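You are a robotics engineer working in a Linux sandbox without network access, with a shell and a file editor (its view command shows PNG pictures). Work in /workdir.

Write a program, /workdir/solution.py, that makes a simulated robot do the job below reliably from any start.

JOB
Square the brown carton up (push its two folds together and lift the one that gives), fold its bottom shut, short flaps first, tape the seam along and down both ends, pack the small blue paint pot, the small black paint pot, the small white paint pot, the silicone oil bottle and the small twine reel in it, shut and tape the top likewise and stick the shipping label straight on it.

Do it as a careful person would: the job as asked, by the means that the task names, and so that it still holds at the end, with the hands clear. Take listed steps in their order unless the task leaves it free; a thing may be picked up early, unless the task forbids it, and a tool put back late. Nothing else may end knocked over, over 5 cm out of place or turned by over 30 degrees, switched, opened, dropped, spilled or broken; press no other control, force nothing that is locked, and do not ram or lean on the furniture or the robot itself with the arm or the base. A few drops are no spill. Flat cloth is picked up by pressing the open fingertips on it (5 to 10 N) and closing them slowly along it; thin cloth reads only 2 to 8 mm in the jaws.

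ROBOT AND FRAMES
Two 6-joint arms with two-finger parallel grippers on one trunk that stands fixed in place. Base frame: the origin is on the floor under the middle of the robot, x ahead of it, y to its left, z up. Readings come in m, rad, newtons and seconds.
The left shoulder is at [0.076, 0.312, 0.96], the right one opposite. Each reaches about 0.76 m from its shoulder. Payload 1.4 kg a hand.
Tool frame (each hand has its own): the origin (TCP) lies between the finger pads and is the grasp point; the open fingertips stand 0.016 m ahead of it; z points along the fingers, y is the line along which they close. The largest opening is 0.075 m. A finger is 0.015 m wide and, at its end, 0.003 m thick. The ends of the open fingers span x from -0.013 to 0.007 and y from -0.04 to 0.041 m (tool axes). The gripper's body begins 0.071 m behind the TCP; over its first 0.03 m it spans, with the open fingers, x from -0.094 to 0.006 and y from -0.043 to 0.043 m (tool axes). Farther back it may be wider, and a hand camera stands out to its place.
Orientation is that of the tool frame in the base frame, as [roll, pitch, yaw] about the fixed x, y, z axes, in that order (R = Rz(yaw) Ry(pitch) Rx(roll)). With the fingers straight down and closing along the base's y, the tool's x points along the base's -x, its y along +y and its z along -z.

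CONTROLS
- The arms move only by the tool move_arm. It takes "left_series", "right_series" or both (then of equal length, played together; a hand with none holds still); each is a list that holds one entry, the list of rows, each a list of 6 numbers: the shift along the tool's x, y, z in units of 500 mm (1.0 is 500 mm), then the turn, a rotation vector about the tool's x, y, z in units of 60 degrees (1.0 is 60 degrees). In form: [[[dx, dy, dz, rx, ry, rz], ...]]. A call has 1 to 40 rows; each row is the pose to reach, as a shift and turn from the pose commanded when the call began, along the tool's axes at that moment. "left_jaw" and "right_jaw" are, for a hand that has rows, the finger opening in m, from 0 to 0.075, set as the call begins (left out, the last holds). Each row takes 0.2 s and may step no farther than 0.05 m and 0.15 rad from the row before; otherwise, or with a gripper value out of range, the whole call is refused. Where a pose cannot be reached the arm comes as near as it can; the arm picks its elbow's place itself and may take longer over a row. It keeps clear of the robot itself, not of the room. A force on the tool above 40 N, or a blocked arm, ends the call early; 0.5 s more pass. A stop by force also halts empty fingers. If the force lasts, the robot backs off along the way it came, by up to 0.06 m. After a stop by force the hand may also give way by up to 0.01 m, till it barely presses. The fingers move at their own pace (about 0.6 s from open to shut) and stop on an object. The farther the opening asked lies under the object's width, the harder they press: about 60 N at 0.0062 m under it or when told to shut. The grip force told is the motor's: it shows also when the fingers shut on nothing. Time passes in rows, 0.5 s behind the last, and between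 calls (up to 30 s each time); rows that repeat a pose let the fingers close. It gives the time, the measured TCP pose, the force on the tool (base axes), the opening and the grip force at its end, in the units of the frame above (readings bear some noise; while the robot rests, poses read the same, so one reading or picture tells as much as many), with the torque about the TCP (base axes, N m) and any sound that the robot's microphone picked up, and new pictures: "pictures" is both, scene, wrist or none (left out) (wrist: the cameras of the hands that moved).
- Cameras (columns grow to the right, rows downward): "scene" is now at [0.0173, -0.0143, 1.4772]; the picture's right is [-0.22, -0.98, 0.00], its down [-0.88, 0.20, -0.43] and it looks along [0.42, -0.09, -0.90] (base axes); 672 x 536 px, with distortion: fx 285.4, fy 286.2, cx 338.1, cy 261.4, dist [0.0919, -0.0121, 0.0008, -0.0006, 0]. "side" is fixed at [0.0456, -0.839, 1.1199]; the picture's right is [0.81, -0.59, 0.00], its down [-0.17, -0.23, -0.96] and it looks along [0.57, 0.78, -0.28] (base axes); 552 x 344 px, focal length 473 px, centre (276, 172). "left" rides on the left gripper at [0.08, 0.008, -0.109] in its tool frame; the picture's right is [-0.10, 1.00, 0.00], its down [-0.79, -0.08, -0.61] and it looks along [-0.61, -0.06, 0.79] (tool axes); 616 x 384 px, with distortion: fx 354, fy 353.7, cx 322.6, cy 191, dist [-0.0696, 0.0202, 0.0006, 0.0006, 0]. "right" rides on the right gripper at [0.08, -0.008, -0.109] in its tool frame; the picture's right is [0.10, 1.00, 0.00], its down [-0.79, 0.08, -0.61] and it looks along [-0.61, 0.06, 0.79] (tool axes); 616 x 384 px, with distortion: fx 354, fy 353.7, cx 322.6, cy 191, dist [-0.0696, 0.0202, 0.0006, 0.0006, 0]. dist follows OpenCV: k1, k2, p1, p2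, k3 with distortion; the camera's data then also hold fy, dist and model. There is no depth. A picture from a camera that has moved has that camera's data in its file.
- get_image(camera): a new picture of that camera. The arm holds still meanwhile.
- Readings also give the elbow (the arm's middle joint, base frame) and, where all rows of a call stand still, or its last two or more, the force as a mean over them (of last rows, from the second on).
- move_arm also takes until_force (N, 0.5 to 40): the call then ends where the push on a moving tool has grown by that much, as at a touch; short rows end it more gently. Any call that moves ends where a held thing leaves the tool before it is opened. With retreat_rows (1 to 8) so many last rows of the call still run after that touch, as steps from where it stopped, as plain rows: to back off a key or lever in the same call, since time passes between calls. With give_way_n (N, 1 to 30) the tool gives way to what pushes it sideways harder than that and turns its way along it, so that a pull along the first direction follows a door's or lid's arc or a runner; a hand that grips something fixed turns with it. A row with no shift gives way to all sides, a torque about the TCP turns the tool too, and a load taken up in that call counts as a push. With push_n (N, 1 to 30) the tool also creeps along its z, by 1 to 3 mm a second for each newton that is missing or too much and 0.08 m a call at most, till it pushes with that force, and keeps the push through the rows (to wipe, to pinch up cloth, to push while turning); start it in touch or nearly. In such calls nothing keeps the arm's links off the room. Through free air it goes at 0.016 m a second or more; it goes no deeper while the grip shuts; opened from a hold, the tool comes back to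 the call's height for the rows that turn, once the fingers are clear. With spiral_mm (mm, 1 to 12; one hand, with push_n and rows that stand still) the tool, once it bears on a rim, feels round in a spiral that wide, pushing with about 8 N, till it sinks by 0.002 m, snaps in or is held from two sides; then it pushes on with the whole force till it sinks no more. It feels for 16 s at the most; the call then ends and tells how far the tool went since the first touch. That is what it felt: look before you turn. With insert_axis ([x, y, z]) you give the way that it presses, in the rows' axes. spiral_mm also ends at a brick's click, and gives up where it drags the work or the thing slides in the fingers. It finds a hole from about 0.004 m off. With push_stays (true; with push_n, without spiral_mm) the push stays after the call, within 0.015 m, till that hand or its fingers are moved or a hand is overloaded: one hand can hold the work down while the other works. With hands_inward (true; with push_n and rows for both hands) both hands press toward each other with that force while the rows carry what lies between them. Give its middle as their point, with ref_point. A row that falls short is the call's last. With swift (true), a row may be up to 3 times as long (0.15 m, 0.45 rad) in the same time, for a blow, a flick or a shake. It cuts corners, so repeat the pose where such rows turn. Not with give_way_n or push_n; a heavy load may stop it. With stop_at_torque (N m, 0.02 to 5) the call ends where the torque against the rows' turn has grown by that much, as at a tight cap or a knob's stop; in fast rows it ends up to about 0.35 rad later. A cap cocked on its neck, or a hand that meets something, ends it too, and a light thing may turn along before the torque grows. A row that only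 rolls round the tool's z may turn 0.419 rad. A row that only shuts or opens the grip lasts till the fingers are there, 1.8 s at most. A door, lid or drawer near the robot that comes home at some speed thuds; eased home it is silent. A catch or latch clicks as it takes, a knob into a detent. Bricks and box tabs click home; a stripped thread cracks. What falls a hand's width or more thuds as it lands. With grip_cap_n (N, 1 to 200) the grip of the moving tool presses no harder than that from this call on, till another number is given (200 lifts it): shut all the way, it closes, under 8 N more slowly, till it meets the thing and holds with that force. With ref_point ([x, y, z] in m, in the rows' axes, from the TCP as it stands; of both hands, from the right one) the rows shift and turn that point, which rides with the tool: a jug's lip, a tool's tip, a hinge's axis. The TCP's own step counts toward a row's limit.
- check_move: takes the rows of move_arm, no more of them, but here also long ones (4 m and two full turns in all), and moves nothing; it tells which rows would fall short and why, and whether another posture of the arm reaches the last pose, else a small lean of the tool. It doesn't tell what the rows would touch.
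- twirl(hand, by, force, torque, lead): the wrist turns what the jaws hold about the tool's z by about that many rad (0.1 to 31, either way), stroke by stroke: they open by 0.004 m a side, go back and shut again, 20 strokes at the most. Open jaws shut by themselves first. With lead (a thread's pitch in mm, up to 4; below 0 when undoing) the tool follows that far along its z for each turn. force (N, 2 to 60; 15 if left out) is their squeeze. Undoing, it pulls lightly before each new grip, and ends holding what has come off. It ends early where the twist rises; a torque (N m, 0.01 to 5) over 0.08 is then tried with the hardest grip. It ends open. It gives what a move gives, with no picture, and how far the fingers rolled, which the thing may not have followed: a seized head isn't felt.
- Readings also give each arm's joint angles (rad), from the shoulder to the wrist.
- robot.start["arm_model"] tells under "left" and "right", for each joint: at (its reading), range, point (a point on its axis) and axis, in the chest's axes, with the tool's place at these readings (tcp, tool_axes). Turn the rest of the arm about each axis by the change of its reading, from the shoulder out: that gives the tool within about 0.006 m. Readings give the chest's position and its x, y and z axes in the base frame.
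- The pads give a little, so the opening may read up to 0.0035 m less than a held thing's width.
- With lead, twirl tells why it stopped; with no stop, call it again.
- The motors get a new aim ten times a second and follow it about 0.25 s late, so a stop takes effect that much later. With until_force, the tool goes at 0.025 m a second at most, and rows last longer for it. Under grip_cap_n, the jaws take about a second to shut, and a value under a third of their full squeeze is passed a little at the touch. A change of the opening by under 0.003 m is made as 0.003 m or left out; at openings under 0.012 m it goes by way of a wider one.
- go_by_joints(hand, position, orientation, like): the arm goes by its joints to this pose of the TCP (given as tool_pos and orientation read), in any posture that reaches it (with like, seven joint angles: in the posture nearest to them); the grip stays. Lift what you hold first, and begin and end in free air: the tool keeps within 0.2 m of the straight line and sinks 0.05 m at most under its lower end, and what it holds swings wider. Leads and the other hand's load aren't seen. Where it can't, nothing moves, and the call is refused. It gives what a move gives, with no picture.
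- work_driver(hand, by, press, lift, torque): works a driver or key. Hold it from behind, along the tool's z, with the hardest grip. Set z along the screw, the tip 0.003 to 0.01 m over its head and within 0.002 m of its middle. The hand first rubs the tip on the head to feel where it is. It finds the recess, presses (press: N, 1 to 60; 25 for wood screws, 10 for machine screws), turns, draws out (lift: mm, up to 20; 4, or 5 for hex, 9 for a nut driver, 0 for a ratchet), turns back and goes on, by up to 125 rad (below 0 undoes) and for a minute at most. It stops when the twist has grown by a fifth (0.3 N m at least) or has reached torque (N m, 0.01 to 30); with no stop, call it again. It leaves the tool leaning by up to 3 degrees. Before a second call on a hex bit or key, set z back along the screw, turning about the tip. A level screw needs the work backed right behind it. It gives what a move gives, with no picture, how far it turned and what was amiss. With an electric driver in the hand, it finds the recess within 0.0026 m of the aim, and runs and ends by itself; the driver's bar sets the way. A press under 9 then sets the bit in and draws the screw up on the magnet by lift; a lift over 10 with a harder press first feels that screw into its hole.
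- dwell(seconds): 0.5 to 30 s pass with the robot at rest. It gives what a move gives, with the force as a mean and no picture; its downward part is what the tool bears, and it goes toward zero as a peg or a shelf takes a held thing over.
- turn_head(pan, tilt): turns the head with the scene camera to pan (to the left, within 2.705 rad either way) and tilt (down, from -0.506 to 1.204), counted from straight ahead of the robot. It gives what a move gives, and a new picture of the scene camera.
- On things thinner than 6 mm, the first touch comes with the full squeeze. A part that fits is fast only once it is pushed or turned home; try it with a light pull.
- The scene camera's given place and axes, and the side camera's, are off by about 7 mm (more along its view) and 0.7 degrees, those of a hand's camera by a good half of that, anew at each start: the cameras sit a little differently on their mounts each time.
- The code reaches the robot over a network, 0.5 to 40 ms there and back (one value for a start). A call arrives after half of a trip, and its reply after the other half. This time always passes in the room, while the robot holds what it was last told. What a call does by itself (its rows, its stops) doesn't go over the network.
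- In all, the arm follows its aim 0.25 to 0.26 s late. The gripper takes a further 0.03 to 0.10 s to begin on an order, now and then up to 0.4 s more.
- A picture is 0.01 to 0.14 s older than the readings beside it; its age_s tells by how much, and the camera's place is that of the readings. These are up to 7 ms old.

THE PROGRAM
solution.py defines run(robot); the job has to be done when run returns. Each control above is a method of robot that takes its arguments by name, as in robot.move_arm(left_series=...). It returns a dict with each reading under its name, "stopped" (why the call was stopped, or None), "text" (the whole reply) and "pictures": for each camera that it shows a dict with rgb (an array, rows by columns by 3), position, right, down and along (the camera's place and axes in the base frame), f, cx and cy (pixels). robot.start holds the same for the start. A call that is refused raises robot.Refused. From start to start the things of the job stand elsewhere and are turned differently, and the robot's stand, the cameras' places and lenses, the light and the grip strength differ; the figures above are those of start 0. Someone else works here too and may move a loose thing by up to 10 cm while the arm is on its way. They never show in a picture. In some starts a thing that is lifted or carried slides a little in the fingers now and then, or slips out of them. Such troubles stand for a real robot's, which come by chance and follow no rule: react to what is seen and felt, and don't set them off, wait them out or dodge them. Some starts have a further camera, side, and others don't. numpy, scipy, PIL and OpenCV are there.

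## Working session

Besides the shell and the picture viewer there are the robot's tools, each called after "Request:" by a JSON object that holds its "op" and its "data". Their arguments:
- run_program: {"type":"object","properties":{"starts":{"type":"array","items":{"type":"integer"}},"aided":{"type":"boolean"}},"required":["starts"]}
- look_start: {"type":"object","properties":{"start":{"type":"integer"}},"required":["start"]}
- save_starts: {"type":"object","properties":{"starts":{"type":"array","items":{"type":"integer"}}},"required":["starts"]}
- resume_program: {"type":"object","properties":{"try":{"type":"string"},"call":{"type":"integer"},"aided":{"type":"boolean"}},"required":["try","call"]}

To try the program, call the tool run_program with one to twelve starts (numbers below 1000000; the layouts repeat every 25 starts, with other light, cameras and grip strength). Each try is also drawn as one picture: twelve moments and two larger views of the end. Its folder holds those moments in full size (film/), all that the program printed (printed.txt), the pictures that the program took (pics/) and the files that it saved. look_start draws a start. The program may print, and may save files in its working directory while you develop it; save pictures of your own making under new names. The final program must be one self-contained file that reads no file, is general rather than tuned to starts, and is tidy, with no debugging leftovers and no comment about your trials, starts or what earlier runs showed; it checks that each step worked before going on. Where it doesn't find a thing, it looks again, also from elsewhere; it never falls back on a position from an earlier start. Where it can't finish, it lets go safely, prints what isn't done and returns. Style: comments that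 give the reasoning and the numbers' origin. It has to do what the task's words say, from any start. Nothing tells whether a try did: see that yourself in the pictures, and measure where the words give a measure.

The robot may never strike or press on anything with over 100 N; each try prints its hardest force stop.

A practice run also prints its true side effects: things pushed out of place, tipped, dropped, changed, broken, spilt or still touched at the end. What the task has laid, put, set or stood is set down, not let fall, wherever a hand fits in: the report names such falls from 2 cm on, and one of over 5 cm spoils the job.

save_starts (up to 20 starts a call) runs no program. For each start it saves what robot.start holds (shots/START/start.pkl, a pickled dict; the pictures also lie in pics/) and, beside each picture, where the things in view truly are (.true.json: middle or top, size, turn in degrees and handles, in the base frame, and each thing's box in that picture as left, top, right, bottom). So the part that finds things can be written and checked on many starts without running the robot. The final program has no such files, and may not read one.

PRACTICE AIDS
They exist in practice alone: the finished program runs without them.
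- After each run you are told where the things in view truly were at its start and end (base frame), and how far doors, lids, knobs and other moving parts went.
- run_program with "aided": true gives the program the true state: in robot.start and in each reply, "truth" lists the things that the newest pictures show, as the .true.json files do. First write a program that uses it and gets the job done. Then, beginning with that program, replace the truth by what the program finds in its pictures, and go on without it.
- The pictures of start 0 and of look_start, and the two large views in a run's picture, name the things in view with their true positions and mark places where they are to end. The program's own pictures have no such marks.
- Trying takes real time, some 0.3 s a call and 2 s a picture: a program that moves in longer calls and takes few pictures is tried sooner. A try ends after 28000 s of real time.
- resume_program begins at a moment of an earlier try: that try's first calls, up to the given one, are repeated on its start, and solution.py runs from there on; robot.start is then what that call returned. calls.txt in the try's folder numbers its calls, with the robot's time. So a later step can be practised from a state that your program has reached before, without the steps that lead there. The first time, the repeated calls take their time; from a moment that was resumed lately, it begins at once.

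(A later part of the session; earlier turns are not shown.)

```bash
cd /workdir && cat src/p2_picture.py src/p3_things.py
```

```text
from p1_arm import *  #dev

# ---------------------------------------------------------------------------------------------
# Pictures
#
# A thing is modelled as a list of parts, each the corners of a convex solid and a colour; later
# parts cover earlier ones, and a part whose colour is None may look anyhow.
# It is found by sliding its drawing over the picture, and measured by
# fitting the drawing's outlines to the colour edges.
# ---------------------------------------------------------------------------------------------

# Colours are told by (log red/green, log green/blue, log brightness), less the bench's values in
# the same camera. That takes out the camera's colour cast and the light; shade only changes the last.
CARD_TINT = np.array([0.09, 0.115])


def ramp(value, none, full):
    return ((value - none) / (full - none)).clip(0, 1).astype(np.float32)


def card_share(rg, gb, light):
    brown = (rg * CARD_TINT[0] + gb * CARD_TINT[1]) / (CARD_TINT @ CARD_TINT)
    aside = (rg * CARD_TINT[1] - gb * CARD_TINT[0]) / (CARD_TINT @ CARD_TINT)
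    return ramp(brown, 0.19, 0.81) * ramp(np.abs(aside) / (0.25 + 0.2 * np.abs(brown)), 2, 1)


def band(value, low, high, soft):
    return ramp(value, low - soft, low) * ramp(value, high + soft, high)


# Typical tones: red (0.9, 0), tape (0.3, 0.55), yellow (0.1, 1.1), blue (-0.4, -0.9), white and
# black (-0.1, -0.2), the mat (-0.22, -0.3). Each ramp lies halfway to the colours next to it.
COLOURS = {
    'card': card_share,
    'bench': lambda rg, gb, light: band(rg, -0.025, 0.05, 0.03) * band(gb, -0.04, 0.07, 0.04),
    'buff': lambda rg, gb, light: band(rg, -0.03, 0.15, 0.15) * band(gb, 0.03, 0.2, 0.2),
    'red': lambda rg, gb, light: ramp(rg, 0.3, 0.65) * ramp(gb, 0.45, 0.2),
    'tape': lambda rg, gb, light: band(rg, 0.18, 0.45, 0.12) * ramp(gb, 0.17, 0.4),
    'yellow': lambda rg, gb, light: ramp(rg, 0.45, 0.3) * ramp(gb, 0.2, 0.7),
    'blue': lambda rg, gb, light: ramp(gb, -0.4, -0.68),
    'white': lambda rg, gb, light: (band(rg, -0.14, -0.03, 0.07) * ramp(gb, -0.05, -0.13)
                                    * ramp(light, -0.55, 0.0)),
    'black': lambda rg, gb, light: (band(rg, -0.17, 0.0, 0.08) * band(gb, -0.35, -0.08, 0.15)
                                    * ramp(light, -0.6, -1.1)),
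}


class Picture:
    """A picture without distortion, with its camera's pose and what is hidden in it."""

    def __init__(self, shot):
        self.focal = np.array([shot['f'], shot.get('fy', shot['f'])])
        self.centre = np.array([shot['cx'], shot['cy']])
        self.told = self.pose = frame(shot['position'], axes(shot['along'], shot['right']))
        rgb = np.asarray(shot['rgb'], np.uint8)
        self.shape = rows, columns = rgb.shape[:2]
        lens = np.r_[np.c_[np.diag(self.focal), self.centre], [UP]]
        u, v = cv2.initUndistortRectifyMap(lens, np.array(shot.get('dist', [0] * 5), float), None, lens,
                                           (columns, rows), cv2.CV_32FC1)
        rgb = cv2.remap(rgb, u, v, cv2.INTER_CUBIC, borderMode=cv2.BORDER_REPLICATE)
        self.rgb = rgb  #dev
        self.hidden = (u < 2) | (v < 2) | (u > columns - 3) | (v > rows - 3)
        self.hidden[[0, -1]] = self.hidden[:, [0, -1]] = True
        logs = np.log(cv2.GaussianBlur(rgb.astype(np.float32), (0, 0), 0.6) + 4)
        self.tones = np.dstack([logs[..., :2] - logs[..., 1:], logs.mean(2)])
        self.bench, self.layers = ZERO, {}

    def layer(self, colour):
        """For each pixel how much of it has this colour, from 0 to 1."""
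        if colour not in self.layers:
            self.layers[colour] = COLOURS[colour](*np.moveaxis(self.tones - self.bench, 2, 0))
        return self.layers[colour]

    def project(self, points, pose=None):
        seen = app(inv(self.pose if pose is None else pose), points)
        return self.centre + self.focal * seen[..., :2] / seen[..., 2:].clip(0.01)

    @staticmethod
    def at(image, pixels):
        """The image's values at these (column, row) places, interpolated."""
        return map_coordinates(image, [pixels[..., 1], pixels[..., 0]], float, order=1, mode='nearest')

    def draw(self, solids):
        """For each pixel the number of the last solid that covers it, counted from 1."""
        canvas = np.zeros(self.shape, np.uint8)
        for number, points in enumerate(solids, 1):
            hull = cv2.convexHull((self.project(points).clip(-4000, 4000) * 16).astype(np.int32))
            cv2.fillConvexPoly(canvas, hull, number, shift=4)
        return canvas

    def masks(self, parts):
        """For each colour the pixels in which the parts show it, and the pixels that tell nothing."""
        canvas = self.draw([points for points, _ in parts])
        colours = ['background'] + [colour for _, colour in parts]
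        masks = {colour: np.array([c == colour for c in colours])[canvas] for colour in colours[1:]}
        return masks, masks.pop(None, np.zeros(self.shape, bool))

    def hide(self, solids):
        self.hidden |= self.draw(solids) > 0

    def bench_tones(self):
        """The commonest tones on the bench that have the carton's brown beside them."""
        places = np.mgrid[0.38:0.7:0.006, -0.7:0.4:0.006].reshape(2, -1).T
        pixels = self.project(np.c_[places, np.full(len(places), TABLE)])
        pixels = pixels[self.at(self.hidden, pixels) == 0].round().astype(int)
        tones = self.tones[pixels[:, 1], pixels[:, 0]]
        tones = tones[tones[:, 2] > 4.3]
        bins = np.arange(-0.15, 0.6, 0.005)
        count = cv2.GaussianBlur(np.histogram2d(tones[:, 0], tones[:, 1], [bins, bins])[0], (0, 0), 2.5)
        i, j = (CARD_TINT / 0.005).round().astype(int)
        both = count[:-i, :-j] + np.minimum(count[i:, j:], 2 * count[:-i, :-j])
        tint = bins[list(np.unravel_index(both.argmax(), both.shape))] + 0.0025
        near = np.linalg.norm(tones[:, :2] - tint, axis=1) < 0.03
        return np.median(tones[near], axis=0) if near.any() else np.full(3, np.nan)

    def best_shift(self, parts, shifts):
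        """Of these shifts of the parts, the one that covers most of their colours, and its score.

        A rim round the parts counts against them where their colours go on beyond the outline.
        """
        masks, unknown = self.masks(parts)
        masks = {colour: mask.astype(np.uint8) for colour, mask in masks.items() if mask.any()}
        if not masks:
            return shifts[0], 0.0
        rims = {colour: (cv2.dilate(mask, np.ones((11, 11))) - mask) * ~unknown for colour, mask in masks.items()}
        x, y, width, height = cv2.boundingRect(sum(masks.values()) + sum(rims.values()))
        middle = np.concatenate([points for points, _ in parts]).mean(0)
        places = self.project(middle + shifts) - self.project(middle) + [x + width // 2, y + height // 2]
        scores = np.zeros(len(shifts))
        for colour, mask in masks.items():
            kernel = (mask / mask.sum() - 0.7 * rims[colour] / (rims[colour].sum() + 1))[y:y + height, x:x + width]
            seen = np.where(self.hidden, np.float32(0.25), self.layer(colour))
            scores += self.at(cv2.filter2D(seen, -1, kernel, borderType=cv2.BORDER_CONSTANT), places)
        return shifts[scores.argmax()], scores.max() / len(masks)

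    def edges(self, parts, reach):
        """Pairs points on the parts' outlines with the colour edges within reach (m) of them.

        Returns the points as weights on the parts' corners, the outline's normals, the edges'
        pixels, and how many points were in view.
        """
        corners = np.concatenate([points for points, _ in parts])
        pixels, (masks, unknown) = self.project(corners), self.masks(parts)
        hidden = self.hidden | unknown
        scale = self.focal[0] / np.linalg.norm(corners.mean(0) - self.pose[:3, 3])
        reach = int(np.clip(reach * scale, 3, 50))
        width = max(2, reach // 4)
        offsets = np.arange(-reach - width, reach + width + 1)
        found, in_view, first = [(np.zeros((0, len(corners))), np.zeros((0, 2)), np.zeros((0, 2)))], 0, 0
        drawn = {colour: cv2.GaussianBlur(mask.astype(np.float32), (0, 0), 1) for colour, mask in masks.items()}
        for points, colour in parts:
            hull = cv2.convexHull(pixels[first:first + len(points)].astype(np.float32), returnPoints=False)
            begin, end = first + hull[:, 0], first + np.roll(hull[:, 0], -1)
            first += len(points)
            if colour is None:
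                continue
            # One point to about 6 mm of outline.
            counts = np.ceil(np.linalg.norm(corners[end] - corners[begin], axis=1) / 0.006).astype(int)
            along = np.concatenate([(np.arange(n) + 0.5) / n for n in counts])[:, None]
            begin, end = np.repeat(begin, counts), np.repeat(end, counts)
            weights = np.eye(len(corners))[begin] * (1 - along) + np.eye(len(corners))[end] * along
            spots, normals = self.project(weights @ corners), (pixels[end] - pixels[begin])[:, ::-1] * [1, -1]
            normals /= np.linalg.norm(normals, axis=1, keepdims=True) + 1e-9
            inside, on, outside = (self.at(drawn[colour], spots + k * normals) for k in (-2, 0, 2))
            free = (inside - outside > 0.6) & (on < 0.85) & (self.at(hidden, spots + 3 * normals) == 0)
            free &= self.at(hidden, spots - 2 * normals) == 0
            if not free.any():
                continue
            weights, spots, normals = weights[free], spots[free], normals[free]
            in_view += len(spots)
            lines = spots[:, None] + normals[:, None] * offsets[:, None]
            step = np.array([[1.0] * width + [0.0] + [-1.0] * width]) / width
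            drop = cv2.filter2D(self.at(self.layer(colour), lines), -1, step)
            drop *= cv2.filter2D(self.at(self.hidden, lines), -1, np.ones_like(step)) < 0.5
            # Of two edges the nearer one is preferred; a parabola gives the place between pixels.
            drop = (drop * (1 - 0.3 * (offsets / reach) ** 2))[:, width:-width]
            peak = drop.argmax(1).clip(1, 2 * reach - 1)
            before, top, after = (drop[np.arange(len(peak)), peak + k] for k in (-1, 0, 1))
            good = (top > 0.4) & (np.minimum(before, after) > 0) & (np.maximum(before, after) <= top)
            shift = peak - reach + 0.5 * (before - after) / np.minimum(before - 2 * top + after, -1e-6)
            found.append((weights[good], normals[good], (spots + normals * shift[:, None])[good]))
        return [np.concatenate(column) for column in zip(*found)] + [in_view]


def fit(pictures, model, spread, reaches, cameras=None):
    """Fits model(x), a list of parts, to the pictures, with x held near 0 by its spread.

    With cameras(x) the pictures' poses are fitted too. Returns x, its standard deviations, and
    the share of the visible outline that has an edge within 2 pixels.
    """
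    spread = np.asarray(spread, float)
    x = np.zeros(len(spread))

    def poses(x):
        return cameras(x) if cameras else [picture.pose for picture in pictures]

    def errors(x):
        corners = np.concatenate([points for points, _ in model(x)])
        return np.concatenate([((picture.project(weights @ corners, pose) - pixels) * normals).sum(1)
                               for picture, pose, (weights, normals, pixels, _)
                               in zip(pictures, poses(x), edges)])

    for reach in reaches:
        edges = [picture.edges(model(x), reach) for picture in pictures]
        # Errors beyond about a fifth of the reach (500 pixels to the metre) count less and less.
        tolerance = max(100 * reach, 0.8)
        for _ in range(3):
            error = errors(x)
            slopes = np.array([(errors(x + d) - error) * 1e3 for d in np.diag(spread * 1e-3)]).T
            weighted = slopes.T * 0.25 / tolerance ** 2 / (1 + (error / tolerance) ** 2) ** 2
            doubt = np.linalg.inv(weighted @ slopes + np.eye(len(x)))
            x = x - spread * (doubt @ (weighted @ error + x / spread))
        for picture, pose in zip(pictures, poses(x)):
            picture.pose = pose
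    in_view = sum(found[3] for found in edges)
    return x, spread * np.sqrt(np.diag(doubt)), (np.abs(errors(x)) < 2).sum() / max(in_view, 8)
from p2_picture import *  #dev

# ---------------------------------------------------------------------------------------------
# The things of the job, by their measured sizes
# ---------------------------------------------------------------------------------------------

RING = np.c_[np.cos(np.arange(16) * np.pi / 8), np.sin(np.arange(16) * np.pi / 8), np.zeros(16)]


def drum(radius, low, high, middle=ZERO):
    return np.r_[RING * radius + UP * low, RING * radius + UP * high] + middle


def cuboid(xs, ys, zs):
    return np.array(list(itertools.product(xs, ys, zs)))


def rigid(parts):
    """The model of a rigid thing: its parts at a given pose."""
    return lambda M: [(app(M, points), colour) for points, colour in parts]


# The carton, between the mid-planes of its walls. Its frame has y along the seam and z toward the
# end that is up; its sides are named as the robot sees them while it stands.
HALF_WIDTH, HALF_LENGTH, WALL, FLAP, CARD = 0.0775, 0.105, 0.101, 0.078, 0.0035
SIDES = {'near': (np.array([-1.0, 0, 0]), HALF_WIDTH), 'left': (np.array([0, 1.0, 0]), HALF_LENGTH),
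         'far': (np.array([1.0, 0, 0]), HALF_WIDTH), 'right': (np.array([0, -1.0, 0]), HALF_LENGTH)}
OPEN, SHUT = np.zeros(4), np.full(4, 90.0)


def carton_plates(middle, square=90.0, upper=OPEN, lower=OPEN):
    """For each side its wall, upper flap and lower flap; square is the angle between the walls."""
    across, along = Rz(square - 90) @ [HALF_WIDTH, 0, 0], np.array([0, HALF_LENGTH, 0])
    walls = ((-across, [-1, 0, 0]), (along, np.cross(UP, across)),
             (across, [1, 0, 0]), (-along, np.cross(across, UP)))
    plates = []
    for k, (centre, normal) in enumerate(walls):
        wall, width = middle @ frame(centre, axes(UP, normal)), 2 * (HALF_LENGTH, HALF_WIDTH)[k % 2]
        plates.append(Box(wall, [CARD, width, WALL]))
        for end, angle in ((1, upper[k]), (-1, lower[k])):
            # The short flaps are hinged one card's thickness deeper, so that they lie underneath.
            crease = frame(UP * end * (WALL / 2 - CARD * (k % 2)), Ry(-end * angle))
            plates.append(Box(wall @ crease @ frame(UP * end * FLAP / 2), [CARD, width - 0.005, FLAP]))
    return plates


def lying_plates(M, square):
    """The carton on its long wall, whose middle is at M; y points along that wall to the left fold."""
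    across = Rz(square - 90) @ [HALF_WIDTH, 0, 0]
    return carton_plates(M @ frame(UP * CARD / 2, Ry(-90)) @ frame(across), square)


def standing_plates(M, rim, upper):
    """The carton over M with its upper creases at height rim: on its open flaps, or on its bottom."""
    return carton_plates(M @ frame(UP * (rim - WALL / 2)), 90, upper, OPEN if rim > FLAP + WALL / 2 else SHUT)


def card(plates):
    return [(plate.corners(), 'card') for plate in plates]


def flat_carton(M):
    return card(lying_plates(M, 2))


# The tape gun lies on its side. Its frame is in the middle of the handle, x toward the head.
GUN_HEIGHT, GUN_WEIGHT, GUN_MIDDLE = 0.029, 3.7, np.array([0.115, 0.012, 0])
ROLL, ROLLER, ROLLER_RADIUS = np.array([0.13, 0.027, 0]), np.array([0.234, -0.032, 0]), 0.012
GUN_BALLS = np.array([(-0.04, 0, 0, 0.025), (0, 0, 0, 0.025), (0.04, 0, 0, 0.025), (*ROLL, 0.058),
                      (0.17, 0, 0, 0.035), (0.225, -0.025, 0, 0.032)])
gun = rigid([(cuboid((-0.055, 0.07), (-0.009, 0.009), (-0.0145, 0.0145)), 'red'),
             (np.r_[drum(0.012, -0.026, 0.026, ROLLER), drum(0.012, -0.026, 0.026, [0.18, 0, 0])], None),
             (drum(0.053, -0.0245, 0.0245, ROLL), 'tape'), (drum(0.0355, 0.023, 0.024, ROLL), 'red')])

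# The label lies on its feeder. Their frame is in the label's middle, x away from its free end.
LABEL_HEIGHT, LABEL = 0.075, cuboid((-0.057, 0.057), (-0.038, 0.038), (0, 0.0001))
FEEDER = cuboid((-0.028, 0.084), (-0.06, 0.06), (-LABEL_HEIGHT, -0.001))
label = rigid([(LABEL, 'white')])
feeder = rigid([(FEEDER, 'black'), (LABEL, 'white')])


class Item:
    """A thing to be packed. Its frame is under its foot; held is its width at the top."""

    def __init__(self, name, height, width, held, parts):
        self.name, self.height, self.width, self.held, self.model = name, height, width, held, rigid(parts)


def paint_pot(colour):
    # The paper label on the lower half may face any way.
    return Item(f'{colour} paint pot', 0.06, 0.044, 0.037, [
        (drum(0.022, 0, 0.032), None), (drum(0.0215, 0.032, 0.038), colour), (drum(0.0187, 0.047, 0.0595), colour)])


MAT = 0.006
ITEMS = [paint_pot('blue'), paint_pot('black'), paint_pot('white'),
         Item('twine reel', 0.052, 0.044, 0.043,
              [(drum(0.0195, 0.003, 0.05), 'red'), (drum(0.022, 0.05, 0.052), 'buff')]),
         Item('oil bottle', 0.074, 0.032, 0.018,
              [(drum(0.016, 0, 0.04), None), (np.r_[drum(0.0155, 0.04, 0.05), drum(0.008, 0.05, 0.06)], 'yellow'),
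               (drum(0.0092, 0.062, 0.074), 'white')])]


# ---------------------------------------------------------------------------------------------
# Looking
# ---------------------------------------------------------------------------------------------

class Sighting:
    """Where a thing was seen, its further measures, and how far to trust that."""

    def __init__(self, pose, shape, doubt, share, score):
        self.pose, self.shape, self.doubt, self.share, self.score = pose, shape, doubt, share, score

    @property
    def sure(self):
        """Most of the outline is there, the colours fill it, and its place is known to 2.5 mm."""
        return self.share > 0.55 and self.score > 0.35 and self.doubt[:2].max() < 0.0025


def measure(pictures, model, guess, shape=(), slack=()):
    """Fits model(pose, *shape) near a guess: the pose shifts and turns on the bench."""
    def placed(x):
        return frame(guess[:3, 3] + [x[0], x[1], 0], Rz(x[2]) @ guess[:3, :3])

    def parts(x):
        return model(placed(x), *(shape + x[3:]))

    x, doubt, share = fit(pictures, parts, [0.01, 0.01, 8, *slack], (0.016, 0.01, 0.006, 0.004))
    score = max(picture.best_shift(parts(x), ZERO[None])[1] for picture in pictures)
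    return Sighting(placed(x), shape + x[3:], doubt, share, score)


def search(picture, model, middle, reach, turns=(0,), shape=(), slack=()):
    """The best sighting within reach (along x, y) of a pose, at about one of these turns from it."""
    # A thing looks much the same within 8 cm, so one drawing serves a tile of twice that.
    tiles = [np.linspace(-r, r, 2 * int(np.ceil(r / 0.08)) + 1) for r in reach]
    shifts = np.array(list(itertools.product(*[np.arange(0, 2 * (t[1] - t[0]), 0.003) - (t[1] - t[0])
                                               for t in tiles], [0])))
    found = []
    for x, y, by in itertools.product(tiles[0][1::2], tiles[1][1::2], turns):
        seed = frame(middle[:3, 3] + [x, y, 0], Rz(by) @ middle[:3, :3])
        shift, score = picture.best_shift(model(seed, *shape), shifts)
        found.append((score, moved(seed, shift)))
    found.sort(key=lambda pair: -pair[0])
    return max((measure([picture], model, pose, shape, slack) for _, pose in found[:3]),
               key=lambda seen: seen.score + 0.5 * seen.share)


def bench_edge(picture):
    """The x at which the bench begins; its edge runs along y."""
    xs, ys = np.arange(0.14, 0.5, 0.003), np.arange(-0.72, 0.3, 0.01)
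    pixels = picture.project(cuboid(xs, ys, [TABLE]))
    seen = (picture.at(picture.hidden, pixels) == 0).reshape(len(xs), -1)
    wood = picture.at(picture.layer('bench'), pixels).reshape(len(xs), -1)
    rise = (wood[4:] - wood[:-4]) * seen[4:] * seen[:-4]
    return xs[2 + np.convolve(rise.sum(1), np.ones(3), 'same').argmax()]


# Pan and tilt from which the head sees the whole bench, and two others to look again from.
HEAD, OTHER_HEADS = (-0.35, 1.0), ((0.15, 0.95), (-0.8, 1.0))
BALL = np.r_[RING, RING[:, [2, 0, 1]], RING[:, [1, 2, 0]]]


class Eye:
    """The cameras. Its pictures come with corrected poses and with the arms marked as hidden."""

    def __init__(self, rig):
        self.rig, self.head, self.bench = rig, None, {}
        self.errors = {name: np.zeros(6) for name in ('scene', 'left', 'right')}
        self.mounts = {arm.name: inv(arm.reading) @ Picture(rig.robot.start['pictures'][arm.name]).told
                       for arm in rig.arms}

    def hand_cameras(self, arm, angles):
        return arm.posture(angles).tools @ self.mounts[arm.name] @ twist(self.errors[arm.name])

    def take(self, camera):
        picture = Picture(self.rig.call('get_image', camera=camera)['pictures'][camera])
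        picture.pose = picture.told @ twist(self.errors[camera])
        for arm in self.rig.arms:
            if arm.name == camera:
                picture.pose = self.hand_cameras(arm, arm.angles)[0]
                # The hand is dark, so the dark pixels on and near its drawing are taken for it.
                hand = [finger_points(arm.opening, 1), finger_points(arm.opening, -1),
                        HAND_BODY[HAND_BODY[:, 2] > -0.09]]
                near = cv2.dilate(picture.draw([app(arm.pose, part) for part in hand]), np.ones((31, 31)))
                dark = (near > 0) & (picture.tones[..., 2] < 4.45)
                picture.hidden |= cv2.dilate(dark.astype(np.uint8), np.ones((7, 7))) > 0
        for arm in self.rig.arms:
            if arm.name != camera:
                balls = arm.balls(loaded=False)
                balls = balls[app(inv(picture.pose), balls[:, :3])[:, 2] > balls[:, 3] + 0.02]
                picture.hide([ball[:3] + (ball[3] + 0.005) * BALL for ball in balls])
        picture.bench = self.bench[camera] if camera in self.bench else picture.bench_tones()
        return picture

    def scene(self, head=HEAD):
        if head != self.head:
            self.rig.call('turn_head', pan=head[0], tilt=head[1])
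            self.head = head
        return self.take('scene')

    def viewpoints(self, arm, points, boxes, count=7):
        """Postures, as unlike as can be, from which the hand's camera sees all the points near by."""
        # The ranges keep the hand over the bench and the joints off their stops.
        Q = np.random.default_rng(0).uniform([-1.3, -0.4, 0.7, -1.4, 0.5, -1.9],
                                             [1.3, 1.2, 2.6, 1.4, 2.6, 1.9], (100000, 6))
        cameras = self.hand_cameras(arm, Q)
        seen = (points - cameras[:, None, :3, 3]) @ cameras[:, :3, :3]
        u, v = np.moveaxis(seen[..., :2] / seen[..., 2:].clip(0.01), 2, 0)
        # The shut fingers fill a wedge at the bottom of the picture.
        whole = ((abs(u) < 0.8) & (v > -0.5) & (v < np.minimum(0.3, abs(u) - 0.12))).all(1)
        Q, away = Q[whole], np.linalg.norm(seen[whole].mean(1), axis=1)
        free = arm.room(Q, boxes) > 0.04
        Q = Q[free][away[free] < max(0.53, np.percentile(away[free], 25))]
        chosen = [Q[np.linalg.norm(Q - Q.mean(0), axis=1).argmax()]]
        while len(chosen) < count:
            chosen.append(Q[cdist(Q, chosen).min(1).argmax()])
        return sorted(chosen, key=lambda q: q[0])

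    def calibrate(self, flat, scenes, views):
        """Finds the joints' and cameras' errors from pictures of the flat carton, whose size is known.

        views holds (arm, angles, picture). Returns where the carton lies.
        """
        names = list(self.errors)
        for name in names:
            own = scenes if name == 'scene' else [picture for arm, _, picture in views if arm.name == name]
            self.bench[name] = np.nanmedian([picture.bench_tones() for picture in own], axis=0)
            for picture in own:
                picture.bench, picture.layers = self.bench[name], {}

        def cameras(x):
            self.errors = dict(zip(names, x[3:21].reshape(3, 6)))
            self.rig.left.zero, self.rig.right.zero = x[21:].reshape(2, 6)
            return ([picture.told @ twist(self.errors['scene']) for picture in scenes]
                    + [self.hand_cameras(arm, angles)[0] for arm, angles, _ in views])

        def placed(x):
            return flat @ frame([x[0], x[1], 0], Rz(x[2]))

        # The cameras' errors are as the robot's description gives them; its 2 to 6 degrees at the
        # hand are shared among the joints, most at the wrist.
        spread = np.r_[0.02, 0.02, 2, 0.007, 0.007, 0.012, [0.012] * 3, 2 * ([0.003] * 3 + [0.006] * 3),
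                       2 * [0.02, 0.02, 0.02, 0.035, 0.045, 0.05]]
        x, _, share = fit(scenes + [picture for _, _, picture in views], lambda x: flat_carton(placed(x)),
                          spread, (0.06, 0.04, 0.025, 0.015, 0.008, 0.004), cameras)
        print('  calibration', round(share, 2), (x[3:6] * 1000).round(), np.degrees(x[21:]).round(1))  #dev
        if share < 0.6:
            self.bench = {}
            cameras(0 * x)
            raise Trouble('the pictures of the flat carton do not agree')
        return placed(x)
```

```bash
cd /workdir && cat src/p4_bench.py src/p5_job.py
```

```text
from p3_things import *  #dev

# ---------------------------------------------------------------------------------------------
# The job: what is known of the bench, and the tape gun's handling
# ---------------------------------------------------------------------------------------------

PARKED = {'left': frame([0.2, 0.58, 1.0], aim(50, 10)), 'right': frame([0.2, -0.58, 1.0], aim(-50, 10))}
# Before anything is found: all that lies on the bench is under 0.1 m high, but for a card that
# stands at its back.
LYING_THINGS = block(on_table(0.6, 0), 0.8, 1.8, 0.09)
BACK, BACK_HEIGHT = 0.68, 0.29

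# Two grips on the gun's handle, in the gun's frame. The plain one reaches it as it is found, with
# more tilt the farther off that is. The working one is turned half round, so that the wrist can hold the gun nose down at the carton;
# it needs the gun to lie turned outward.
PLAIN_GRIPS = [frame([0.025, 0, -0.002], axes(Ry(-tilt) @ -UP, [-1, 0, 0])) for tilt in (0, 12, 24, 36)]
WORKING_GRIP = frame([0.02, 0, -0.002], axes(Ry(-15) @ -UP, [1, 0, 0]))
HANDLE = 0.014, 0.028  # what the opening reads on it
FULL_GRIP = 200


class Standing:
    """The standing carton: its frame on the bench, its upper creases' height, its flaps' angles."""

    def __init__(self, pose, rim, flaps):
        self.pose, self.rim, self.flaps = pose, rim, np.array(flaps, float)

    def model(self, pose, *flaps):
        return card(standing_plates(pose, self.rim, flaps))

    def plates(self):
        return standing_plates(self.pose, self.rim, self.flaps)

    def box(self):
        above = FLAP * np.cos(np.radians(min(self.flaps.min(), 85)))
        return block(self.pose, 2 * HALF_WIDTH + CARD, 2 * HALF_LENGTH + CARD, self.rim + above)

    def point(self, x, y, z=0.0):
        """A point in the carton's axes, with z counted from the upper creases."""
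        return app(self.pose, [x, y, self.rim + z])

    def aim(self, heading, tilt, roll=0.0):
        return self.pose[:3, :3] @ aim(heading, tilt, roll)

    def flap(self, side, angle):
        """A frame in the middle of a flap's crease: z along the flap, x out of its outer face."""
        normal, away = SIDES[side]
        return self.pose @ frame(normal * away + UP * self.rim, axes(UP, normal) @ Ry(-angle))


class Workplace:
    """Keeps track of the things on the bench, and finds them again when they have moved."""

    def __init__(self, robot):
        self.rig = Rig(robot)
        self.left, self.right = self.rig.arms
        self.eye = Eye(self.rig)
        self.edge = None
        self.lying, self.square = None, 2.0  # the carton before it stands
        self.carton = None
        self.gun = self.gun_home = self.gun_rest = self.grip = None
        self.feeder = None
        self.items = {}

    def clutter(self, *without):
        """Boxes round all that is on the bench, but for the things named."""
        if self.edge is None:
            return [LYING_THINGS, block(on_table(BACK + 0.2, -0.15), 0.4, 0.8, BACK_HEIGHT)]
        boxes = {'back': block(on_table(max(BACK, self.edge + 0.44) + 0.2, -0.15), 0.4, 0.8, BACK_HEIGHT),
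                 'feeder': Box(self.feeder @ frame([0.015, 0, -LABEL_HEIGHT / 2]), [0.145, 0.12, LABEL_HEIGHT])}
        if self.carton is not None:
            boxes['carton'] = self.carton.box()
        else:
            corners = np.concatenate([plate.corners() for plate in lying_plates(frame(), self.square)])
            low, high = corners.min(0), corners.max(0)
            boxes['carton'] = Box(self.lying @ frame((low + high) / 2), high - low)
        if self.grip is None:
            boxes['handle'] = Box(self.gun, [0.12, 0.022, 0.03])
            boxes['gun'] = Box(self.gun @ frame([0.16, 0.018, 0]), [0.17, 0.125, 2 * GUN_HEIGHT])
        for item, pose in self.items.items():
            boxes[item] = block(pose, item.width, item.width, item.height)
        return [box for name, box in boxes.items() if name not in without]

    def park(self, *arms):
        """Move hands out of the head camera's view."""
        for arm in arms or self.rig.arms:
            if apart(arm.pose, PARKED[arm.name]) > 0.06:
                arm.travel(PARKED[arm.name], self.clutter())

    def find(self, what, model, middle, reach, turns=(0,), shape=(), slack=(), picture=None, free=None):
        """Search for a thing; if that fails, again with the free hands parked and the head turned."""
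        def pictures():
            yield picture or self.eye.scene()
            self.park(*(self.rig.arms if free is None else free))
            for head in (HEAD, *OTHER_HEADS):
                yield self.eye.scene(head)

        for each in pictures():
            seen = search(each, model, middle, reach, turns, shape, slack)
            check(what, seen, each, model)  #dev
            if seen.sure:
                return seen
        raise Trouble(f'the {what} is not to be seen')

    def track(self, what, model, pose, turns=(0,), shape=(), slack=(), hand=None, picture=None, free=None):
        """Measure a thing where it was last, with a hand's camera if one is given, or else search."""
        near = self.eye.take(hand.name) if hand else picture or self.eye.scene()
        seen = measure([near], model, pose, shape, slack)
        check(what, seen, near, model)  #dev
        if seen.sure:
            return seen
        # Someone else may have moved it by 0.1 m.
        return self.find(what, model, pose, (0.14, 0.14), turns, shape, slack, None if hand else near, free)

    def approach(self, locate, hover):
        """Bring the hands near a thing, and again if it has moved meanwhile or they had to leave."""
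        pose = locate(False)
        for _ in range(3):
            hover()
            hands = [arm.pose for arm in self.rig.arms]
            before, pose = pose, locate(True)
            if apart(pose, before) < 0.012 and np.linalg.norm(turn_between(pose, before)) < 0.15:
                if any(apart(arm.pose, hand) > 0.02 for arm, hand in zip(self.rig.arms, hands)):
                    hover()
                return
        raise Trouble('it does not stay in its place')

    def locate_lying(self, near=False):
        seen = self.track('carton', lambda M, square: card(lying_plates(M, square)), self.lying,
                          range(-30, 31, 10), [self.square], [0.1 if self.square < 10 else 8])
        self.lying, self.square = seen.pose, seen.shape[0]
        return self.lying

    def locate_carton(self, near=False, turns=(0, -15, 15, -30, 30), free=None):
        carton = self.carton
        seen = self.track('carton', carton.model, carton.pose, turns, carton.flaps, [8] * 4, free=free)
        carton.pose = seen.pose
        return carton.pose

    def survey(self):
        """Calibrate on the flat carton, then find everything else."""
        self.park()
        flat = self.find('flat carton', flat_carton, on_table(0.45, -0.18), (0.2, 0.2), range(-40, 41, 10)).pose
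        scenes, views = [self.eye.scene()], []
        flat = measure(scenes, flat_carton, flat).pose
        for arm in self.rig.arms:
            outline = app(flat, cuboid((-0.13, 0.13), (-0.26, 0.105), [0]))
            for angles in self.eye.viewpoints(arm, outline, self.clutter()):
                arm.travel(arm.posture(angles).tools[0], self.clutter(), jaw=0)
                picture = self.eye.take(arm.name)
                views.append((arm, arm.angles, picture))
            self.park(arm)
        scenes.append(self.eye.scene())
        again = measure(scenes[1:], flat_carton, flat)
        if not again.sure or apart(again.pose, flat) > 0.003:
            raise Trouble('the carton was moved during the calibration')
        self.lying = self.eye.calibrate(flat, scenes, views)
        picture = self.eye.scene()
        self.gun = self.gun_home = self.find('tape gun', gun, frame([0.44, -0.56, TABLE + GUN_HEIGHT]),
                                             (0.2, 0.24), range(-40, 41, 10), picture=picture).pose
        self.feeder = self.find('label', feeder, frame([0.6, 0.1, TABLE + LABEL_HEIGHT]), (0.2, 0.3),
                                range(-30, 31, 15), picture=picture).pose
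        self.items = {item: self.find(item.name, item.model, frame([0.44, 0.12, TABLE + MAT]), (0.24, 0.32),
                                      picture=picture).pose for item in ITEMS}
        self.edge = bench_edge(picture)

    def take_gun(self, grip, free=None):
        arm = self.right

        def locate(near):
            self.gun = self.track('tape gun', gun, self.gun, range(-30, 31, 10), hand=near and arm, free=free).pose
            return self.gun

        def hover():
            arm.travel(moved(self.gun @ grip, UP * 0.07), self.clutter(), jaw=0.06)

        self.approach(locate, hover)
        pose = self.gun @ grip
        arm.lead([moved(pose, UP * 0.045), moved(pose, UP * 0.02), pose, pose])
        if not HANDLE[0] < arm.grip(0, FULL_GRIP) < HANDLE[1]:
            raise Trouble("the fingers missed the gun's handle")
        self.hold_gun(grip)
        arm.go(moved(pose, UP * 0.02), moved(pose, UP * 0.1), step=0.02)
        self.feel_gun()

    def hold_gun(self, grip):
        self.grip = grip
        self.right.load = Load(np.c_[app(inv(grip), GUN_BALLS[:, :3]), GUN_BALLS[:, 3]], GUN_WEIGHT,
                               app(inv(grip), GUN_MIDDLE))

    def feel_gun(self):
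        if self.right.opening < HANDLE[0]:
            raise Trouble('the gun has slipped out of the fingers')

    def see_gun_in_hand(self):
        """Correct the grip by how the held gun is seen; it can slide and turn between the pads."""
        pictures = [self.eye.scene(), self.eye.take('right')]
        tool = self.right.pose
        # The pads' normal is the tool's y; the other spreads are for the arm's own errors.
        x, _, share = fit(pictures, lambda x: gun(tool @ twist(x) @ inv(self.grip)),
                          [0.008, 0.002, 0.004, 0.015, 0.12, 0.015], (0.025, 0.016, 0.01, 0.006, 0.004))
        check_held(x, share, pictures, tool @ twist(x) @ inv(self.grip), tool @ inv(self.grip))  #dev
        if share < 0.4:
            raise Trouble('the gun is not as expected in the hand')
        self.hold_gun(self.grip @ inv(twist(x)))

    def put_gun(self, place):
        arm, pose = self.right, place @ self.grip
        arm.travel(moved(pose, UP * 0.09), self.clutter())
        self.feel_gun()
        arm.lead([moved(pose, UP * 0.04), moved(pose, UP * 0.012)])
        # With the weight no longer allowed for, the soft arm lets the gun down on the bench.
        arm.load, self.grip, self.gun = Load(), None, place
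        arm.go(pose, step=0.01)
        arm.grip(0.06)
        arm.go(moved(pose, UP * 0.09))

    def plain_grip(self, *places):
        return self.right.choose(PLAIN_GRIPS, lambda grip: [moved(place @ grip, UP * z) for place in places
                                                            for z in (0, 0.07)])[0]

    def rest_for_gun(self):
        """A bare place, as far to the right as can be, at which both grips reach the gun."""
        picture, grips = self.eye.scene(), (self.plain_grip(self.gun), WORKING_GRIP)
        bare = np.maximum(picture.layer('bench'), picture.draw([points for points, _ in gun(self.gun)]) > 0)
        head = np.r_[RING * 0.06 + ROLL, RING[::2] * 0.03 + ROLLER, RING[::2] * 0.03 + [0.19, -0.01, 0]]
        places = [frame([x, y, TABLE + GUN_HEIGHT], Rz(yaw)) for x, y, yaw
                  in itertools.product(np.arange(0.22, 0.43, 0.02), np.arange(-0.77, -0.52, 0.02), range(0, 46, 5))]

        def cost(place):
            taken = 1 - picture.at(bare, picture.project(app(place, head - UP * GUN_HEIGHT))).mean()
            return 2 * taken + 0.7 * app(place, ROLL)[1]

        # The gun rests on its roll, which has to be well on the bench.
        return self.right.choose([place for place in places if app(place, ROLL)[0] > self.edge + 0.065],
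                                 lambda place: [moved(place @ grip, UP * z) for grip in grips for z in (0, 0.07)],
                                 cost=cost)[0]
from p4_bench import *  #dev

# ---------------------------------------------------------------------------------------------
# The job's steps
# ---------------------------------------------------------------------------------------------

FLAT_FOLDS = HALF_LENGTH, -HALF_LENGTH - 2 * HALF_WIDTH  # y of the flat carton's two folds
BOTTOM_UP, UPRIGHT = 0.177, 0.101  # height of the upper creases, on open flaps and on the bottom


class Job(Workplace):
    def __init__(self, robot):
        super().__init__(robot)
        self.flat_goal = self.home = None

    # ----- Squaring up -----

    def lean_at_fold(self, arm, flat):
        """How a hand best leans (heading, tilt, roll) with its fingertips at its fold, and the merit.

        The hands lean outward by about 45 degrees, so that the walls can rise between them, and
        they should face the folds as squarely as their reach allows.
        """
        if arm is self.left:
            y, best = FLAT_FOLDS[0] + 0.011, (-75, 42)
            leans = itertools.product((-90, -75, -60, -45), (30, 36, 42, 48, 54), (-90, 90))
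        else:
            y, best = FLAT_FOLDS[1] - 0.017, (62, 45)
            leans = itertools.product((35, 44, 53, 62, 75), (38, 45), (90, -90))
        return arm.choose(leans, lambda lean: [touching(app(flat, [0, y, z]), flat[:3, :3] @ aim(*lean))
                                               for z in (0, 0.04)], self.clutter('carton'),
                          cost=lambda lean: abs(lean[0] - best[0]) / 600 + abs(lean[1] - best[1]) / 300)

    def make_room(self):
        """Lay the gun out of the way, and choose where the carton is squared and where it stands."""
        self.park()
        self.gun_rest = self.rest_for_gun()
        self.move_gun(self.gun_rest)

        def merit(flat):
            # Standing the carton up is easiest from x = 0.49, y = -0.18.
            return (sum(self.lean_at_fold(arm, flat)[1] for arm in self.rig.arms)
                    - 0.2 * abs(flat[1, 3] + 0.18) - 0.8 * abs(flat[0, 3] - 0.49) - abs(yaw_of(flat)) / 600)

        self.flat_goal = max((on_table(x, y, yaw) for x in (0.43, 0.46, 0.49) if x > self.edge + 0.08
                              for y in np.arange(-0.36, -0.17, 0.015) for yaw in (-20, -10, 0, 10)), key=merit)
        # Both hands reach all of the carton at y = -0.225. To turn it needs a circle of 0.132 m,
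        # and the items' mat goes up to 0.055 m beyond them.
        self.home = on_table(max(0.46, self.edge + 0.1),
                             min(-0.225, *(pose[1, 3] - 0.19 for pose in self.items.values())), 4)
        print('  rest', self.gun_rest[:2, 3].round(2), round(yaw_of(self.gun_rest)), 'flat', self.flat_goal[:2, 3], round(yaw_of(self.flat_goal)), *[(self.lean_at_fold(a, self.flat_goal)[0], np.round(a.chosen, 3)) for a in self.rig.arms], 'home', self.home[:2, 3].round(3))  #dev

    def move_gun(self, place):
        self.take_gun(self.plain_grip(self.gun, place))
        self.put_gun(place)
        self.park(self.right)
        self.gun = self.track('tape gun', gun, self.gun, range(-30, 31, 10)).pose
        if apart(self.gun, place) > 0.025 or abs(wrapped(yaw_of(self.gun) - yaw_of(place))) > 8:
            raise Trouble('the gun does not lie where it was put')

    def slide_flat(self):
        """Slide the flat carton to its place under the open fingertips, which hold better than the bench."""
        arm, goal = self.right, self.flat_goal

        def fingers(flat, z):
            return touching(app(flat, [0, -0.08, z]), flat[:3, :3] @ aim(0, 15))

        for _ in range(4):
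            self.locate_lying()
            if apart(self.lying, goal) < 0.01 and abs(yaw_of(inv(goal) @ self.lying)) < 5:
                return
            self.approach(self.locate_lying,
                          lambda: arm.travel(fingers(self.lying, 0.05), self.clutter(), jaw=0.075))
            start = self.lying
            arm.lead([fingers(start, 0.025)])
            arm.go(fingers(start, 0.007), push=-8 * UP, step=0.01)
            # The bench's friction takes about a third of the push.
            pull = 2.5 * unit(goal[:3, 3] - start[:3, 3])
            arm.go(fingers(blend(start, goal, 0.5), 0.007), fingers(goal, 0.007), push=pull - 8 * UP, step=0.012)
            arm.go(moved(arm.pose, UP * 0.06), step=0.015)
            self.lying = goal
            self.park(arm)
        if apart(self.locate_lying(), goal) > 0.03 or abs(yaw_of(inv(goal) @ self.lying)) > 15:
            raise Trouble('the flat carton does not slide to its place')

    def push_folds(self):
        """Press the two folds together and lift the right one, which gives."""
        left, right = self.rig.arms
        stop, (heading, tilt, roll) = (self.lean_at_fold(arm, self.lying)[0] for arm in self.rig.arms)

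        def at_left(out, z):
            return touching(app(self.lying, [0, FLAT_FOLDS[0] + out, z]), self.lying[:3, :3] @ aim(*stop))

        def at_right(out, z, tilt=tilt):
            return touching(app(self.lying, [0, FLAT_FOLDS[1] - out, z]),
                            self.lying[:3, :3] @ aim(heading, tilt, roll))

        def under_wall(angle, along, tilt):
            """The right fingertips that far along the right wall when it has risen by angle."""
            _, y, z = Rx(-angle) @ [0, -along, 0]
            return at_right(-2 * HALF_WIDTH - y, z + 0.004, tilt)

        def hover():
            left.travel(at_left(0.011, 0.045), self.clutter(), 0, 0.015)
            # The gap between the right fingertips takes the fold's edge.
            right.travel(at_right(0.017, 0.045), self.clutter(), 0.008, 0.015)

        self.approach(self.locate_lying, hover)
        self.rig.lead([(at_left(0.011, z), at_right(0.017, z)) for z in (0.025, 0.008, -0.002)])
        inward = self.lying[:3, 1]
        # The squeeze gives the friction that lifts the fold; as the wall rises it is eased off.
        for squeeze, *place in ((4, 0, 0.15, tilt), (12, 0, 0.15, tilt), (12, 12, 0.15, tilt), (6, 20, 0.15, tilt),
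                                (3, 40, 0.147, tilt), (1, 65, 0.14, 40), (1, 90, 0.13, 35), (1, 105, 0.12, 35)):
            lift = inward * squeeze + UP * (1 if place[0] else -2)
            self.rig.play({left: [left.target(at_left(-0.001, 0.004), -inward * squeeze - 3 * UP)],
                           right: [right.target(under_wall(*place), lift)]}, 0.012)
            trace(f'F{squeeze} a{place[0]}', self.lying)  #dev
        left.go(at_left(0.02, 0.05), at_left(0.06, 0.17), step=0.02)
        self.park(left)
        # The creases spring back by about 50 degrees, so they are opened by that much too far.
        right.go(*[under_wall(angle, 0.11, 35) for angle in (120, 135)], step=0.012)
        trace('over', self.lying)  #dev
        right.go(*[under_wall(angle, 0.11, 40) for angle in (120, 100, 80, 60, 45)], step=0.012)
        right.go(moved(right.pose, [0, -0.03, 0.06]))

    def square_up(self):
        self.slide_flat()
        self.push_folds()
        self.square = 80.0
        self.park()
        self.locate_lying()
        if self.square < 70:
            raise Trouble('the carton is not square')

    def stand_up(self):
        """Pinch the upper bottom flap and tip the carton over its far edge on to its top flaps."""
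        arm, hold = self.right, FLAP - 0.022  # from the flap's crease to the pinch

        def pinch(edge, angle, tilt, raised=0.0):
            """For the carton tipped by angle, with the flap raised about its crease."""
            crease = edge @ frame(R=Ry(angle)) @ frame([-WALL - FLAP, 0, 2 * HALF_WIDTH + 0.002], Ry(raised))
            return frame(app(crease, [-hold, 0, 0]), edge[:3, :3] @ aim(0, tilt, 90))

        def far_edge():
            return self.lying @ frame([WALL / 2 + FLAP, -2 * HALF_WIDTH * np.cos(np.radians(self.square)), 0])

        def way_in(tilt):
            # The lower finger comes down behind the flap's edge and then slips under it.
            pose, back = pinch(far_edge(), 0, tilt), self.lying[:3, :3] @ [-0.04, 0, 0]
            return [moved(pose, back + UP * 0.05), moved(pose, back), pose]

        tilt = arm.choose((70, 62, 54, 46), way_in, opening=0.06, cost=lambda tilt: -tilt / 400)[0]
        print('   tilt', tilt, np.round(arm.chosen, 3))  #dev
        self.approach(self.locate_lying, lambda: arm.travel(way_in(tilt)[0], self.clutter(), 0.06, 0.015))
        start, goal = far_edge(), self.home @ frame([-HALF_WIDTH - 0.01, 0, 0])
        arm.lead(way_in(tilt), 4)
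        # The flap has to line up with the fingers as they shut, or they press the carton flat.
        arm.go(pinch(start, 0, tilt, 78 - tilt), jaw=0.02, step=0.01)
        if not 0.001 < arm.grip(0, FULL_GRIP) < 0.006:
            raise Trouble('the fingers missed the flap')
        for pulled, angle, tilt in ((0.08, 20, min(tilt + 4, 68)), (0.68, 45, 42), (1, 66, 24)):
            arm.go(pinch(blend(start, goal, pulled), angle, tilt, max(0, 88 - angle - tilt)))
            trace(f'tip {angle}', goal)  #dev
        # The wrist cannot follow any farther; the loose fingers steer the carton on to its end.
        arm.grip(0.03)
        arm.go(pinch(goal, 78, 24), pinch(goal, 90, 24), step=0.02)
        arm.go(arm.pose @ frame([0, 0, -0.06]), jaw=0.06)
        self.carton = Standing(self.home, BOTTOM_UP, OPEN)
        self.park()
        self.locate_carton()

    def steps(self):
        return [('find the things', self.survey), ('make room', self.make_room),
                ('square the carton up', self.square_up), ('stand it up', self.stand_up)]
```

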